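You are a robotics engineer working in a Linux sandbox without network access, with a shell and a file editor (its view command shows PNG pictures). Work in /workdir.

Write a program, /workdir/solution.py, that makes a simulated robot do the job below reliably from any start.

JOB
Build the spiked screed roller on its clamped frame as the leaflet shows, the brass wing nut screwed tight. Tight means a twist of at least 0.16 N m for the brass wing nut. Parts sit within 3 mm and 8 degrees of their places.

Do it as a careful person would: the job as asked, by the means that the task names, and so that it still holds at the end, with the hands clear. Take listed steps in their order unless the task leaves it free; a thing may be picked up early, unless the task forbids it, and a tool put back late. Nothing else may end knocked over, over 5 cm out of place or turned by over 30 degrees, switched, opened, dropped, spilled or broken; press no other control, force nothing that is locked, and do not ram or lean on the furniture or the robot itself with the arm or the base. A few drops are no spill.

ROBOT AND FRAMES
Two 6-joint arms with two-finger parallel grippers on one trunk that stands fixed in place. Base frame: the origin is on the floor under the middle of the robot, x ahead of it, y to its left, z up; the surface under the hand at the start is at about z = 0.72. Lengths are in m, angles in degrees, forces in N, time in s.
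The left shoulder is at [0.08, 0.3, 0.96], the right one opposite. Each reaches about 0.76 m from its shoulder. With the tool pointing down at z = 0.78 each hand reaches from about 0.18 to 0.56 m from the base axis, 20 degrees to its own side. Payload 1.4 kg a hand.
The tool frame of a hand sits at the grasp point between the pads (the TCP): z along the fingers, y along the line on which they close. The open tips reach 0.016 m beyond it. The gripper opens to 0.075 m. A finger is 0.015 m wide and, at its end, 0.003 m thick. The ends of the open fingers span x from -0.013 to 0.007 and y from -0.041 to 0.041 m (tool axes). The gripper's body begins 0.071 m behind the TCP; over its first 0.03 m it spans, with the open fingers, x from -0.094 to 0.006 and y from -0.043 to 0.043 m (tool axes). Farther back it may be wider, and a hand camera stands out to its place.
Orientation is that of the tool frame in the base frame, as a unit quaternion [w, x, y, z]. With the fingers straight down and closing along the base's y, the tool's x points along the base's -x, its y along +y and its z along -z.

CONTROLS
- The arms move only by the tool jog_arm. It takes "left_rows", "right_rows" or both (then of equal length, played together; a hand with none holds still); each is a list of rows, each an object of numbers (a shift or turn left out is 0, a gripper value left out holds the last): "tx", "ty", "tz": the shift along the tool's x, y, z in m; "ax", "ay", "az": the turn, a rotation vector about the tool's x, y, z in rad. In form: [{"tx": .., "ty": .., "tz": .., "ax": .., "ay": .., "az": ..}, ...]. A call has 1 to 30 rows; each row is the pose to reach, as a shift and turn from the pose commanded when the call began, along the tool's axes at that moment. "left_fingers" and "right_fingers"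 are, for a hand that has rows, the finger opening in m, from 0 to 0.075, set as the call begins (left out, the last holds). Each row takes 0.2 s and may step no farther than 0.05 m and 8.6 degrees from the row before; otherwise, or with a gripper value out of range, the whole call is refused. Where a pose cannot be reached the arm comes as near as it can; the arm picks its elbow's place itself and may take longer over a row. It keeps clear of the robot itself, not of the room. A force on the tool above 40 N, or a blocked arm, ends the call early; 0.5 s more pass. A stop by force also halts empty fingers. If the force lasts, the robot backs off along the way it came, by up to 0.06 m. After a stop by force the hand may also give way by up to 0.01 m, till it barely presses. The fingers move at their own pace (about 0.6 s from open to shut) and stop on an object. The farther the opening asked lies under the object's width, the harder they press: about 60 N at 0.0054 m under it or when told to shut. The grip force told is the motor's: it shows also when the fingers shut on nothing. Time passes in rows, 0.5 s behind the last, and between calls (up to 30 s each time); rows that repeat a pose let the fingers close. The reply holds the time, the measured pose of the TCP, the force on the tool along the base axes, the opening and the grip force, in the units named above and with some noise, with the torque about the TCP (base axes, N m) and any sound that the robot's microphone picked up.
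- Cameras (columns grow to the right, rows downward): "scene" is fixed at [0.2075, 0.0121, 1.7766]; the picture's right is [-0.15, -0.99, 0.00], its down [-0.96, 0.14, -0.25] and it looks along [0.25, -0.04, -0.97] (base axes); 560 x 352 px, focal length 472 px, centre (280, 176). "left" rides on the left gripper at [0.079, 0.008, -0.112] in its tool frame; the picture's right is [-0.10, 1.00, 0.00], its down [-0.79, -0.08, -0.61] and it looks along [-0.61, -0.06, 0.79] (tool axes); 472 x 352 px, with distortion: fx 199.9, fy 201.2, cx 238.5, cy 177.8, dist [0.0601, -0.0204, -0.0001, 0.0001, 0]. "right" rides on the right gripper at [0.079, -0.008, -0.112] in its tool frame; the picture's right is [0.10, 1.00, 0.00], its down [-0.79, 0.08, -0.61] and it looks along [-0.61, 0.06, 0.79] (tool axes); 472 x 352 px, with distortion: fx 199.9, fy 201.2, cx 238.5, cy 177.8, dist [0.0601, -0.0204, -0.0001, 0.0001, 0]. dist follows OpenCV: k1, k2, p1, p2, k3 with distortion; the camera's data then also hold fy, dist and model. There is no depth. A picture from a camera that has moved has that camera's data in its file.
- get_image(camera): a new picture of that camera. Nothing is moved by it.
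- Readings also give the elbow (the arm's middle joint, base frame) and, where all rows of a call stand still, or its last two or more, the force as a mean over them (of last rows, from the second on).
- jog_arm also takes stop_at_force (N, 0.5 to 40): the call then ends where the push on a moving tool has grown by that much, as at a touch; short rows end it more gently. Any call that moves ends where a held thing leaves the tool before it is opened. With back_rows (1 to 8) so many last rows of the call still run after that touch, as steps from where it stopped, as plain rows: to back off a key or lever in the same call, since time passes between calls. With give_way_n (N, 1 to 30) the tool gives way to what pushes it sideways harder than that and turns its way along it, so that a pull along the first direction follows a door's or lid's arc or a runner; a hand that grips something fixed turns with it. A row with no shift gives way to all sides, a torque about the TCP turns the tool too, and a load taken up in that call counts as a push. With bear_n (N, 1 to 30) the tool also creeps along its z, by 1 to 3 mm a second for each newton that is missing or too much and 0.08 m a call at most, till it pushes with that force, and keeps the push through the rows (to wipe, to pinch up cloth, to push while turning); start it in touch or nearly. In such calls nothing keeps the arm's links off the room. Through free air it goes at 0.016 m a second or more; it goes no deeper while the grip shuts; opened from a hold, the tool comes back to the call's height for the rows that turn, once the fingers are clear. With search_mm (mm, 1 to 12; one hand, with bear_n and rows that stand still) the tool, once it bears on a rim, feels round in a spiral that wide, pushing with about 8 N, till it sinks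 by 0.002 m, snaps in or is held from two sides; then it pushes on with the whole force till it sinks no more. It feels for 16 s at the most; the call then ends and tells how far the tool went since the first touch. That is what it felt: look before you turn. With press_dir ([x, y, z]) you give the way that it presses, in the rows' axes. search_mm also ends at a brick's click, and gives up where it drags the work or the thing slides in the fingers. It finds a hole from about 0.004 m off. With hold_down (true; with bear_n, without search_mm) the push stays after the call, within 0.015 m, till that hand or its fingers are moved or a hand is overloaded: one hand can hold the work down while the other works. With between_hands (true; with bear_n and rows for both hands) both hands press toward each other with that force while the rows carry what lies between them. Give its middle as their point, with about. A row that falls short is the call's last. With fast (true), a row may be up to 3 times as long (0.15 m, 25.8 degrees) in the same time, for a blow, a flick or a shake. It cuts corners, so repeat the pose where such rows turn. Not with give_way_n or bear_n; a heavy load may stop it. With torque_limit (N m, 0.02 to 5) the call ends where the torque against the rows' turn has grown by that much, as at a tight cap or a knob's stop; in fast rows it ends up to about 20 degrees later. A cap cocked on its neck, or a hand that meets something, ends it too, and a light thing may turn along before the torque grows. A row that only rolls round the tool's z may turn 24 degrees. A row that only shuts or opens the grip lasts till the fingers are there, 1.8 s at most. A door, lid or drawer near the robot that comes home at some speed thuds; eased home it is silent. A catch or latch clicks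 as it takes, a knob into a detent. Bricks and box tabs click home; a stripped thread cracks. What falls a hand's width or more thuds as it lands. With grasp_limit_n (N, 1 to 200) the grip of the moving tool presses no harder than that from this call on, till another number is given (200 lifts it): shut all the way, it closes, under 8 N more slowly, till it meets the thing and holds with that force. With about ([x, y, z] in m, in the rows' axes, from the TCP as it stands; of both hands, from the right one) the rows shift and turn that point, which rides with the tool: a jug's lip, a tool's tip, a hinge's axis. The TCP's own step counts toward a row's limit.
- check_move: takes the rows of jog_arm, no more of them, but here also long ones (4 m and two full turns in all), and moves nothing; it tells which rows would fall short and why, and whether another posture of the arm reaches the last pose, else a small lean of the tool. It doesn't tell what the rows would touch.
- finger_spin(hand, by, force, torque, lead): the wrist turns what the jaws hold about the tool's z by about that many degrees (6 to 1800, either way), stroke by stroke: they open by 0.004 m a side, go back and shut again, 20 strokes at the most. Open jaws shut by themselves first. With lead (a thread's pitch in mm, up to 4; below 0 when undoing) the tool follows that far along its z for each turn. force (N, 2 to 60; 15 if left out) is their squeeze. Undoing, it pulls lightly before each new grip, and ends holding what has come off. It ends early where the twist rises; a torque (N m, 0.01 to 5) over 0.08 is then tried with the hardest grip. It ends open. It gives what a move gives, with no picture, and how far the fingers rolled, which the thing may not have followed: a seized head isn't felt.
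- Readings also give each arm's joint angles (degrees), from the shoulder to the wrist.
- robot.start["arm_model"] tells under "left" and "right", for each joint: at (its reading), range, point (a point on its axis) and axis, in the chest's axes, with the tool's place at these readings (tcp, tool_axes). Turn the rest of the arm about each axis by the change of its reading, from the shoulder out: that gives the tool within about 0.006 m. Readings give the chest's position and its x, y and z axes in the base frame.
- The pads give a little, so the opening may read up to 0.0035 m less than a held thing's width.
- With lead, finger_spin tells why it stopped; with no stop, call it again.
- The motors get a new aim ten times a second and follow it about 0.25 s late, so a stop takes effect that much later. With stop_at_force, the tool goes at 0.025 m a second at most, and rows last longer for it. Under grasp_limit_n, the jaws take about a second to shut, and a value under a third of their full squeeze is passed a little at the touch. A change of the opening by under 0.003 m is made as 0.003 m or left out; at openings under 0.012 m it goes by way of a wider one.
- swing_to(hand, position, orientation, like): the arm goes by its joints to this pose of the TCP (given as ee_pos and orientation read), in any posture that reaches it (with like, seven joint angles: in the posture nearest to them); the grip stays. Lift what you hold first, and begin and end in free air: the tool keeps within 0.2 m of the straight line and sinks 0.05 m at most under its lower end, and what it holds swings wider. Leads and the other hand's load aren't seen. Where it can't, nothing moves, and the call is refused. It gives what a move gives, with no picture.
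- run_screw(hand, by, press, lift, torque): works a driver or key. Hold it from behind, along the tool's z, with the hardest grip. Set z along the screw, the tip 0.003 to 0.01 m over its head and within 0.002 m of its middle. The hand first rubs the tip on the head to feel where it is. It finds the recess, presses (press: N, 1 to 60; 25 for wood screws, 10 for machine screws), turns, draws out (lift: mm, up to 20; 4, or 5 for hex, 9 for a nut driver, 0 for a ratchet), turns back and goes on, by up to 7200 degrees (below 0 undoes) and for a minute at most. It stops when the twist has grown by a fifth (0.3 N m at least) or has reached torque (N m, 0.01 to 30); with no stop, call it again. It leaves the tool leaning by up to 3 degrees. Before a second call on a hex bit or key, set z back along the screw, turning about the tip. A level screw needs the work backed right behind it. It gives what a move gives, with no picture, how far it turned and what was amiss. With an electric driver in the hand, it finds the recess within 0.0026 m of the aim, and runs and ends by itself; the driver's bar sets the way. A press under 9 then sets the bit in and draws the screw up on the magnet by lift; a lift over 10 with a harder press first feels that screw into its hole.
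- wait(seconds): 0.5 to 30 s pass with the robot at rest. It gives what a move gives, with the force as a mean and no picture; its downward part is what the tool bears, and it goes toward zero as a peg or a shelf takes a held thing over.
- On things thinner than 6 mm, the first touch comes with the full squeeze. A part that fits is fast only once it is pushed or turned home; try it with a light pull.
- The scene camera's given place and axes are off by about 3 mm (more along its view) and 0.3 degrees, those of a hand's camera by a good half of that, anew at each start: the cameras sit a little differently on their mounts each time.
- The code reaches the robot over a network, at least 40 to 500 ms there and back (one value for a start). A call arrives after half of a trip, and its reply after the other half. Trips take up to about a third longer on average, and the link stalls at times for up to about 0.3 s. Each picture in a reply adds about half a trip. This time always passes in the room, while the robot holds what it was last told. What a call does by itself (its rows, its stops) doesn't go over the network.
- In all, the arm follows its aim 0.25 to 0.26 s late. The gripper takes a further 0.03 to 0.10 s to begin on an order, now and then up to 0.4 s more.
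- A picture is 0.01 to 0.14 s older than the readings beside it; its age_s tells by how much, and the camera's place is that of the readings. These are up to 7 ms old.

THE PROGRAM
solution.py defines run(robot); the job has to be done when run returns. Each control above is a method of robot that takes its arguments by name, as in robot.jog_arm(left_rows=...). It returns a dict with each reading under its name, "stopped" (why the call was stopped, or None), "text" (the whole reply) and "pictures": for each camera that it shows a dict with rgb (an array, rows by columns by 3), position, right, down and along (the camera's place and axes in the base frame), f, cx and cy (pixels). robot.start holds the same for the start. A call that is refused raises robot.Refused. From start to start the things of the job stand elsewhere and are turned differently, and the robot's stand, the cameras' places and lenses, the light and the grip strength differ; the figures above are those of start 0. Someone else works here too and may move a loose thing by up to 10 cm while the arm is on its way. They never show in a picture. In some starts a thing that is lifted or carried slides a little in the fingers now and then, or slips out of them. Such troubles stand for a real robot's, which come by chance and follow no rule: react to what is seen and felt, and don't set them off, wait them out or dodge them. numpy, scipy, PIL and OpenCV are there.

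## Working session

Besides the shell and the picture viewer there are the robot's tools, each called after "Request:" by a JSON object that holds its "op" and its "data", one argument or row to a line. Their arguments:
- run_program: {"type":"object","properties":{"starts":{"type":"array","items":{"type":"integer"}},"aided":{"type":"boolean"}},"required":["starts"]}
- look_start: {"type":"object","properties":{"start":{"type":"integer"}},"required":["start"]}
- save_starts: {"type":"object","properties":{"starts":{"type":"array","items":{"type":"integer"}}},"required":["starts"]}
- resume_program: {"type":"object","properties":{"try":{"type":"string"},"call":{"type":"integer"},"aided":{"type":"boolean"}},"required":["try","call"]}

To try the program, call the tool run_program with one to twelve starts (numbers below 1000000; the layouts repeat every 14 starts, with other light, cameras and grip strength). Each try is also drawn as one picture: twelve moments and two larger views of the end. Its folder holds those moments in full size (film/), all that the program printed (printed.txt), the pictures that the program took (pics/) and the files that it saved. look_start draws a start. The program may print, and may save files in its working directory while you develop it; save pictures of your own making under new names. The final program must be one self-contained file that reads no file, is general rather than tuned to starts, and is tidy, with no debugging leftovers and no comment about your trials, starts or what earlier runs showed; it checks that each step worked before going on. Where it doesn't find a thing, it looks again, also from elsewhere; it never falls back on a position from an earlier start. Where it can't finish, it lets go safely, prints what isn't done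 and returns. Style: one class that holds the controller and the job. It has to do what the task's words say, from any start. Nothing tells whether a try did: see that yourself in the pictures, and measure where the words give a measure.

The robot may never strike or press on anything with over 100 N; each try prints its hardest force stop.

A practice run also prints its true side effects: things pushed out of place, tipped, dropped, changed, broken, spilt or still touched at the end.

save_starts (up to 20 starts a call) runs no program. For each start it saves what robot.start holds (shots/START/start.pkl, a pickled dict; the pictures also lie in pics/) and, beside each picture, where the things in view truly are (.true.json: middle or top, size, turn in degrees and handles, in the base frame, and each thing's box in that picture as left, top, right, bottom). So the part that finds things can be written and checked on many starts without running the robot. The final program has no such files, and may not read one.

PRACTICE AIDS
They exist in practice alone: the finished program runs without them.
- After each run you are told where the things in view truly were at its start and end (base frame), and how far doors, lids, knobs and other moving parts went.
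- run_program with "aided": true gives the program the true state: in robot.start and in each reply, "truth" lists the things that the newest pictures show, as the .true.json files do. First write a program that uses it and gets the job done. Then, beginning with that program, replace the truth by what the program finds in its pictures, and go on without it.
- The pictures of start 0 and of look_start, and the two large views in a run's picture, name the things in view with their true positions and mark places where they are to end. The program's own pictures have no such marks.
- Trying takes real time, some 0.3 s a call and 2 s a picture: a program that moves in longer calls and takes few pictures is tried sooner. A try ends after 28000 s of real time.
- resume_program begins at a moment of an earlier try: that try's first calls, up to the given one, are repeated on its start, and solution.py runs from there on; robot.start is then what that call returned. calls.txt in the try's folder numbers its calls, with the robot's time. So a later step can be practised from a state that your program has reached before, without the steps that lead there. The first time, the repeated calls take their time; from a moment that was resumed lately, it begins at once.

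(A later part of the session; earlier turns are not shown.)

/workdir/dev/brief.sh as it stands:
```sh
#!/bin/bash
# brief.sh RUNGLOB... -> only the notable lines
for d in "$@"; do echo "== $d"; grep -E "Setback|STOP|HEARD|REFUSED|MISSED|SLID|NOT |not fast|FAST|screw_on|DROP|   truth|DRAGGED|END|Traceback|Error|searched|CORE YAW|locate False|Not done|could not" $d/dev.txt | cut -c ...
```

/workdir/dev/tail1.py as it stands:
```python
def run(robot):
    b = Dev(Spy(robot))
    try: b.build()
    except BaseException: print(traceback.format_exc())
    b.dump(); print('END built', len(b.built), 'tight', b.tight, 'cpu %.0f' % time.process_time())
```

Request:
{"op": "run_program", "data": {
  "starts": [214,209,215,216],
  "aided": true
}}

```text
start 214: the program ran to its end; ended at 1173 s after 718 calls; force stops 0; side effects: none; picture: runs/063_start214/film.png
truly, at the start (base frame, m): six-sided core middle [0.585, 0.01, 0.798], turned -70.0 degrees; spike ring middle [0.406, -0.075, 0.728], turned -130.0 degrees; spike ring middle [0.319, 0.319, 0.728], turned 162.0 degrees; spike ring middle [0.412, 0.384, 0.728], turned 77.0 degrees; spike ring middle [0.383, 0.145, 0.728], turned -25.0 degrees; spike ring middle [0.543, 0.266, 0.728], turned -99.0 degrees; spike ring middle [0.662, 0.286, 0.728], turned -123.0 degrees; spike ring middle [0.665, 0.14, 0.728], turned -107.0 degrees; spike ring middle [0.447, 0.264, 0.728], turned -75.0 degrees; end disc middle [0.399, 0.066, 0.726], turned 89.0 degrees; end disc middle [0.329, 0.052, 0.726], turned -108.0 degrees; steel collar middle [0.477, -0.055, 0.725], turned 78.0 degrees; brass wing nut middle [0.298, 0.144, 0.728], turned 163.0 degrees; blue mailer left inner wall middle [0.396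, -0.364, 0.721], turned to -0.0 degrees (shut 90.0, open 0.0); blue mailer left wall top middle [0.396, -0.397, 0.721], turned to -0.0 degrees (shut 90.0, open 0.0); blue mailer left outer wall middle [0.396, -0.431, 0.721], turned to -0.0 degrees (shut 90.0, open 0.0)
truly, at the end (base frame, m): spike ring middle [0.458, 0.1, 0.829], turned 179.0 degrees; spike ring middle [0.458, 0.1, 0.861], turned 59.0 degrees; spike ring middle [0.458, 0.1, 0.877], turned 119.0 degrees; spike ring middle [0.458, 0.1, 0.782], turned -61.0 degrees; spike ring middle [0.458, 0.1, 0.798], turned -121.0 degrees; spike ring middle [0.458, 0.1, 0.845], turned -121.0 degrees; spike ring middle [0.458, 0.101, 0.893], turned -3.0 degrees; spike ring middle [0.458, 0.1, 0.814], turned -121.0 degrees; end disc middle [0.459, 0.1, 0.768], turned 26.0 degrees; end disc middle [0.458, 0.099, 0.908], turned -102.0 degrees; steel collar middle [0.458, 0.1, 0.919], turned 79.0 degrees; brass wing nut middle [0.458, 0.1, 0.936], turned -3.0 degrees; blue mailer front wall middle [0.314, -0.55, 0.721], turned to 0.0 degrees (shut 90.0, open 0.0); short walnut block middle [0.343, 0.475, 0.73], turned -91.0 degrees; long walnut block middle [0.343, 0.595, 0.73], turned -90.0 degrees; blue mailer left front ear middle [0.315, -0.443, 0.721], turned to -0.0 degrees (shut 90.0, open 0.0)
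truly, parts that move: blue mailer left inner wall turns from 90 (shut) to 0 (open) degrees: -0 at the start, -0 to -0 on the way, -0 at the end; blue mailer left wall top turns from 90 (shut) to 0 (open) degrees: -0 at the start, -0 to -0 on the way, -0 at the end; blue mailer left outer wall turns from 90 (shut) to 0 (open) degrees: -0 at the start, -0 to -0 on the way, -0 at the end; blue mailer front wall turns from 90 (shut) to 0 (open) degrees: 0 at the start, 0 to 0 on the way, 0 at the end; blue mailer left front ear turns from 90 (shut) to 0 (open) degrees: -0 at the start, -0 to -0 on the way, -0 at the end; blue mailer right front ear turns from 90 (shut) to 0 (open) degrees: -0 at the start, -0 to -0 on the way, -0 at the end

start 209: the program ran to its end; ended at 1175 s after 782 calls; force stops 0; side effects: none; picture: runs/063_start209/film.png
truly, at the start (base frame, m): six-sided core middle [0.619, -0.147, 0.798], turned -76.0 degrees; spike ring middle [0.449, 0.093, 0.728], turned -41.0 degrees; spike ring middle [0.359, 0.23, 0.728], turned 119.0 degrees; spike ring middle [0.394, -0.047, 0.728], turned 1.0 degrees; spike ring middle [0.675, 0.269, 0.728], turned 160.0 degrees; spike ring middle [0.54, 0.15, 0.728], turned -85.0 degrees; spike ring middle [0.55, 0.247, 0.728], turned 74.0 degrees; spike ring middle [0.641, 0.098, 0.728], turned -93.0 degrees; spike ring middle [0.458, 0.253, 0.728], turned 38.0 degrees; end disc middle [0.456, -0.233, 0.726], turned -127.0 degrees; end disc middle [0.481, -0.142, 0.726], turned -176.0 degrees; steel collar middle [0.494, -0.085, 0.725], turned -24.0 degrees; brass wing nut middle [0.383, -0.153, 0.728], turned -30.0 degrees; short walnut block middle [0.393, 0.375, 0.73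], turned -91.0 degrees; square walnut block middle [0.463, 0.392, 0.73], turned -91.0 degrees; short walnut block middle [0.533, 0.375, 0.73], turned -89.0 degrees
truly, at the end (base frame, m): spike ring middle [0.508, 0.0, 0.798], turned -1.0 degrees; spike ring middle [0.508, 0.0, 0.829], turned 119.0 degrees; spike ring middle [0.508, 0.0, 0.782], turned -1.0 degrees; spike ring middle [0.508, 0.0, 0.893], turned 58.0 degrees; spike ring middle [0.508, 0.0, 0.814], turned -61.0 degrees; spike ring middle [0.508, 0.0, 0.877], turned 118.0 degrees; spike ring middle [0.508, 0.0, 0.861], turned -122.0 degrees; spike ring middle [0.508, 0.0, 0.845], turned -62.0 degrees; end disc middle [0.508, 0.001, 0.768], turned -56.0 degrees; end disc middle [0.508, 0.0, 0.908], turned -156.0 degrees; steel collar middle [0.509, 0.0, 0.919], turned -74.0 degrees; brass wing nut middle [0.508, 0.0, 0.936], turned 160.0 degrees; blue mailer left front ear middle [0.365, -0.543, 0.721], turned to -0.0 degrees (shut 90.0, open 0.0); blue mailer front wall middle [0.364, -0.65, 0.721], turned to 0.0 degrees (shut 90.0, open 0.0); short walnut block middle [0.393, 0.375, 0.73], turned -91.0 degrees; blue mailer left outer wall middle [0.446, -0.531, 0.721], turned to -0.0 degrees (shut 90.0, open 0.0)
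truly, parts that move: blue mailer left inner wall turns from 90 (shut) to 0 (open) degrees: -0 at the start, -0 to -0 on the way, -0 at the end; blue mailer left wall top turns from 90 (shut) to 0 (open) degrees: -0 at the start, -0 to -0 on the way, -0 at the end; blue mailer left front ear turns from 90 (shut) to 0 (open) degrees: -0 at the start, -0 to -0 on the way, -0 at the end; blue mailer front wall turns from 90 (shut) to 0 (open) degrees: 0 at the start, 0 to 0 on the way, 0 at the end; blue mailer left outer wall turns from 90 (shut) to 0 (open) degrees: -0 at the start, -0 to -0 on the way, -0 at the end; blue mailer right front ear turns from 90 (shut) to 0 (open) degrees: -0 at the start, -0 to -0 on the way, -0 at the end

start 215: the program ran to its end; ended at 1138 s after 795 calls; force stops 0; side effects: none; picture: runs/063_start215/film.png
truly, at the start (base frame, m): six-sided core middle [0.561, -0.228, 0.798], turned -121.0 degrees; spike ring middle [0.388, 0.024, 0.728], turned 163.0 degrees; spike ring middle [0.314, -0.121, 0.728], turned -75.0 degrees; spike ring middle [0.66, 0.005, 0.728], turned 6.0 degrees; spike ring middle [0.582, 0.185, 0.728], turned -68.0 degrees; spike ring middle [0.625, 0.092, 0.728], turned 178.0 degrees; spike ring middle [0.332, 0.168, 0.728], turned 126.0 degrees; spike ring middle [0.46, -0.196, 0.728], turned 21.0 degrees; spike ring middle [0.421, 0.144, 0.728], turned -8.0 degrees; end disc middle [0.405, -0.054, 0.726], turned -167.0 degrees; end disc middle [0.393, -0.379, 0.726], turned 76.0 degrees; steel collar middle [0.417, -0.319, 0.725], turned 48.0 degrees; brass wing nut middle [0.49, -0.042, 0.728], turned 98.0 degrees; square walnut block middle [0.413, 0.292, 0.73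], turned -91.0 degrees; short walnut block middle [0.343, 0.275, 0.73], turned -91.0 degrees; short walnut block middle [0.483, 0.275, 0.73], turned -89.0 degrees
truly, at the end (base frame, m): spike ring middle [0.457, -0.101, 0.814], turned 120.0 degrees; spike ring middle [0.457, -0.101, 0.798], turned -120.0 degrees; spike ring middle [0.458, -0.1, 0.877], turned 1.0 degrees; spike ring middle [0.458, -0.1, 0.893], turned 180.0 degrees; spike ring middle [0.457, -0.101, 0.861], turned 120.0 degrees; spike ring middle [0.457, -0.101, 0.845], turned 120.0 degrees; spike ring middle [0.457, -0.101, 0.782], turned 0.0 degrees; spike ring middle [0.457, -0.101, 0.829], turned 0.0 degrees; end disc middle [0.458, -0.1, 0.908], turned -172.0 degrees; end disc middle [0.459, -0.1, 0.768], turned 174.0 degrees; steel collar middle [0.458, -0.1, 0.919], turned 142.0 degrees; brass wing nut middle [0.458, -0.1, 0.936], turned -19.0 degrees; blue mailer left front ear middle [0.315, -0.643, 0.721], turned to -0.0 degrees (shut 90.0, open 0.0); long walnut block middle [0.343, 0.395, 0.73], turned -90.0 degrees; blue mailer left inner wall middle [0.396, -0.564, 0.721], turned to -0.0 degrees (shut 90.0, open 0.0); blue mailer left wall top middle [0.396, -0.597, 0.721], turned to -0.0 degrees (shut 90.0, open 0.0)
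truly, parts that move: blue mailer left inner wall turns from 90 (shut) to 0 (open) degrees: -0 at the start, -0 to -0 on the way, -0 at the end; blue mailer left wall top turns from 90 (shut) to 0 (open) degrees: -0 at the start, -0 to -0 on the way, -0 at the end; blue mailer left outer wall turns from 90 (shut) to 0 (open) degrees: -0 at the start, -0 to -0 on the way, -0 at the end; blue mailer left front ear turns from 90 (shut) to 0 (open) degrees: -0 at the start, -0 to -0 on the way, -0 at the end; blue mailer front wall turns from 90 (shut) to 0 (open) degrees: 0 at the start, 0 to 0 on the way, 0 at the end

start 216: the program ran to its end; ended at 1167 s after 788 calls; force stops 0; side effects: none; picture: runs/063_start216/film.png
truly, at the start (base frame, m): six-sided core middle [0.624, -0.022, 0.798], turned -72.0 degrees; spike ring middle [0.468, 0.161, 0.728], turned -169.0 degrees; spike ring middle [0.291, 0.292, 0.728], turned -61.0 degrees; spike ring middle [0.557, 0.327, 0.728], turned 98.0 degrees; spike ring middle [0.443, 0.303, 0.728], turned -92.0 degrees; spike ring middle [0.594, 0.104, 0.728], turned -91.0 degrees; spike ring middle [0.367, 0.156, 0.728], turned -42.0 degrees; spike ring middle [0.582, 0.228, 0.728], turned 52.0 degrees; spike ring middle [0.357, 0.044, 0.728], turned 38.0 degrees; end disc middle [0.28, 0.128, 0.726], turned 133.0 degrees; end disc middle [0.484, -0.209, 0.726], turned -149.0 degrees; steel collar middle [0.349, -0.076, 0.725], turned -17.0 degrees; brass wing nut middle [0.332, -0.188, 0.728], turned 176.0 degrees; blue mailer left inner wall middle [0.396, -0.414, 0.721], turned to -0.0 degrees (shut 90.0, open 0.0); short walnut block middle [0.343, 0.425, 0.73], turned -91.0 degrees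; square walnut block middle [0.413, 0.442, 0.73], turned -91.0 degrees
truly, at the end (base frame, m): spike ring middle [0.458, 0.05, 0.845], turned -171.0 degrees; spike ring middle [0.458, 0.05, 0.814], turned -111.0 degrees; spike ring middle [0.458, 0.05, 0.877], turned 9.0 degrees; spike ring middle [0.458, 0.05, 0.829], turned -171.0 degrees; spike ring middle [0.458, 0.05, 0.893], turned -51.0 degrees; spike ring middle [0.458, 0.05, 0.798], turned -51.0 degrees; spike ring middle [0.458, 0.05, 0.861], turned 69.0 degrees; spike ring middle [0.458, 0.05, 0.782], turned 9.0 degrees; end disc middle [0.458, 0.05, 0.908], turned 152.0 degrees; end disc middle [0.458, 0.05, 0.768], turned -51.0 degrees; steel collar middle [0.459, 0.05, 0.919], turned -10.0 degrees; brass wing nut middle [0.458, 0.05, 0.936], turned -110.0 degrees; long walnut block middle [0.343, 0.545, 0.73], turned -90.0 degrees; blue mailer left front ear middle [0.315, -0.493, 0.721], turned to -0.0 degrees (shut 90.0, open 0.0); blue mailer front wall middle [0.314, -0.6, 0.721], turned to 0.0 degrees (shut 90.0, open 0.0); short walnut block middle [0.343, 0.425, 0.73], turned -91.0 degrees
truly, parts that move: blue mailer left inner wall turns from 90 (shut) to 0 (open) degrees: -0 at the start, -0 to -0 on the way, -0 at the end; blue mailer left wall top turns from 90 (shut) to 0 (open) degrees: -0 at the start, -0 to -0 on the way, -0 at the end; blue mailer left outer wall turns from 90 (shut) to 0 (open) degrees: -0 at the start, -0 to -0 on the way, -0 at the end; blue mailer left front ear turns from 90 (shut) to 0 (open) degrees: -0 at the start, -0 to -0 on the way, -0 at the end; blue mailer front wall turns from 90 (shut) to 0 (open) degrees: 0 at the start, 0 to 0 on the way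, 0 at the end
```

```bash
cd /workdir; W=170 dev/brief.sh runs/063_*
```

```text
== runs/063_start209
[477 660s] NOT ON *1 *1 *1 to 0.9361 of 0.9020 in 3 calls
[526 720s] NOT SEATED collar [('0.04', array([-0.1, -0.1, -2.1]))] [(0.908, 'disc'), (0.919, 'llar')]
[529 722s] NOT SEATED collar [('0.01', array([-0.1, -0.6, -1.1]))] [(0.908, 'disc'), (0.919, 'llar')]
[582 788s] locate False score 0.53/0.62 moved [-1.5 -0.4  0. ] vs truth [ -1.5 -10.6   0.5] tilt 0/0 dyaw 1
[624 846s] screw_on True raked to [-0.   2.8 -3.4] then [-0.4  3.2 -1.8] [976.4, 972.9, 975.7, 974.5] off 15 tilt 39 axle 0.59 at -1.0
  STOP 772 jog_arm stopped in row 14 (left hand): the torque grew by the amount asked; the commanded pose is now the measured one
[774 1164s] FAST idle 0.00 before 0.21 now 0.70 turned 0.5 w 0.0139 foot 0.9251
END built 13 tight True cpu 95
== runs/063_start214
[377 522s] MISSED close look 0.02 [-0.  -1.2  0. ] widths [0.0701] lead [0. 0. 0.]
[380 525s] locate False score 0.02/0.52 moved [-51.8  31.2   0. ] vs truth [1.7 1.7 0. ] tilt 0/0 dyaw -0
[443 633s] DRAGGED ring press 2.5 az -50 [-57.8  33.2   0. ] tilt 50 slant -0.5 [[-2.3, 2.1, -6.6], [-57.5, 30.4, -3.1]] [0.0, 0.0]
[462 674s] NOT ON *0 *0 *0 to 0.9023 of 0.8860 in 3 calls
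[467 679s] SLID ['0.31', '0.56'] change [ 4.8  0.5 -2. ] [ 0.  11.2  0.1] vs truth [ 0.7 -0.3 -1.6] tilt 12/5 dyaw 10
Setback: the ring has slid in the fingers
[498 760s] NOT ON *-4 *-4 *-4 to 0.8983 of 0.8860 in 3 calls
[510 792s] NOT ON *-4 *-4 *-4 to 0.8976 of 0.8860 in 3 calls
[648 974s] screw_on True raked to [ 1.1 -0.1 -3. ] then [ 3.3 -1.2 -2.7] [955.1, 957.7, 959.1, 958.0] off 24 tilt 42 axle 0.44 at 0.1
  STOP 708 jog_arm stopped in row 14 (left hand): the torque grew by the amount asked; the commanded pose is now the measured one
[710 1165s] FAST idle -0.01 before 0.22 now 0.75 turned 0.4 w 0.0142 foot 0.9264
END built 13 tight True cpu 141
== runs/063_start215
[159 178s] MISSED close look 0.04 [ 0.  -0.7 -2. ] widths [0.0519] lead [0. 0. 0.]
Setback: the disc is not where it was
[166 185s] NOT SEATED disc [('-0.05', array([ 0.1, -0.3,  3.8]))] []
[169 187s] NOT SEATED disc [('0.02', array([ 0.2, -0.1, -4.6]))] []
[172 190s] NOT SEATED disc [('-0.03', array([-0. , -0.4, -5.2]))] []
[175 192s] NOT SEATED disc [('-0.04', array([-0. ,  0. , -2.5]))] []
[178 193s] NOT SEATED disc [('0.06', array([ 0.3, -1.2,  0. ]))] []
[263 264s] searched [('ring', [336.0, 166.0], '5.26'), ('ring', [424.0, 142.0], '4.97'), ('ring', [317.0, -122.0], '4.96'), ('ring', [390.0, 22.0], '4.88'), ('ring', [463
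[678 867s] locate False score 0.36/0.61 moved [1.7 2.6 0. ] vs truth [ 4.7 -3.3  0.5] tilt 0/0 dyaw 0
[723 924s] screw_on True raked to [ 0.7  1.4 -2.7] then [-0.8  1.1 -2.6] [952.7, 954.6, 956.6, 955.9] off 26 tilt 43 axle 0.49 at 0.5
  STOP 785 jog_arm stopped in row 25 (right hand): the torque grew by the amount asked; the commanded pose is now the measured one
[787 1127s] FAST idle 0.03 before 0.19 now 0.86 turned 1.0 w 0.0141 foot 0.9270
END built 13 tight True cpu 111
== runs/063_start216
  STOP 514 jog_arm stopped in row 6 (right hand): the held thing left the tool; the commanded pose is now the measured one
[514 704s] MISSED close look 0.55 [-1.8 -0.4  0. ] widths [0.0391] lead [ 1.6 -0.1 -1.3]
Setback: a move was stopped: stopped in row 6 (right hand): the held thing left the tool; the commanded pose is now the measured one
[518 708s] NOT SEATED nut [('0.03', array([-0. ,  0. , -4.8]))] [(0.908, 'disc'), (0.919, 'llar')]
[518 708s] NOT SEATED nut [('0.12', array([-0.8,  0.9, -4. ]))] [(0.908, 'disc'), (0.919, 'llar')]
[521 710s] NOT SEATED nut [('0.06', array([-0.7,  0.2, -5.4]))] [(0.908, 'disc'), (0.919, 'llar')]
[521 710s] NOT SEATED nut [('0.10', array([-3.4,  1. , -0.4]))] [(0.908, 'disc'), (0.919, 'llar')]
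[524 713s] NOT SEATED nut [('0.07', array([ 0.1, -0.3,  3.8]))] [(0.908, 'disc'), (0.919, 'llar')]
[524 713s] NOT SEATED nut [('0.17', array([-0.1,  0.2, -3.4]))] [(0.908, 'disc'), (0.919, 'llar')]
[527 715s] NOT SEATED nut [('0.11', array([ 0.4, -0.4, -6.7]))] [(0.908, 'disc'), (0.919, 'llar')]
[527 715s] NOT SEATED nut [('0.17', array([-0.2,  0.2, -2.5]))] [(0.908, 'disc'), (0.919, 'llar')]
[530 716s] NOT SEATED nut [('0.09', array([-0.6,  1.1, -5. ]))] [(0.908, 'disc'), (0.919, 'llar')]
[530 716s] NOT SEATED nut [('0.22', array([-1.1,  2.1, -0.6]))] [(0.908, 'disc'), (0.919, 'llar')]
[612 792s] searched [('nut', [338.0, -172.0], '4.69')]
[654 855s] screw_on True raked to [ 1.1  1.3 -2.8] then [ 0.9 -0.7 -3.6] [962.8, 962.4, 963.5, 963.0] off 29 tilt 27 axle 0.38 at 2.0
  STOP 778 jog_arm stopped in row 12 (right hand): the torque grew by the amount asked; the commanded pose is now the measured one
[780 1157s] FAST idle 0.00 before 0.18 now 0.70 turned 0.4 w 0.0140 foot 0.9252
END built 13 tight True cpu 89
```

```bash
cd /workdir; ls; wc -l src/*.py; cat dev/mk.sh
```

```text
__pycache__
dev
pics
runs
shots
solution.py
src
start0
v
  226 src/a_base.py
  209 src/b_shapes.py
  256 src/b_spots.py
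  183 src/b_ways.py
  279 src/c_control.py
  208 src/d_plan.py
  503 src/e_job.py
 1864 total
#!/bin/bash
# mk.sh            -> full dev run ; mk.sh RUN N [tail] -> resume build
cd /workdir
if [ -z "$1" ]; then cat src/*.py dev/hook.py dev/tail1.py > solution.py
else (cat src/*.py dev/hook.py; echo "STATE = '/workdir/runs/$1/state_$2.pkl'"; cat dev/${3:-tail2}.py) > solution.py; fi
python -m py_compile solution.py
```

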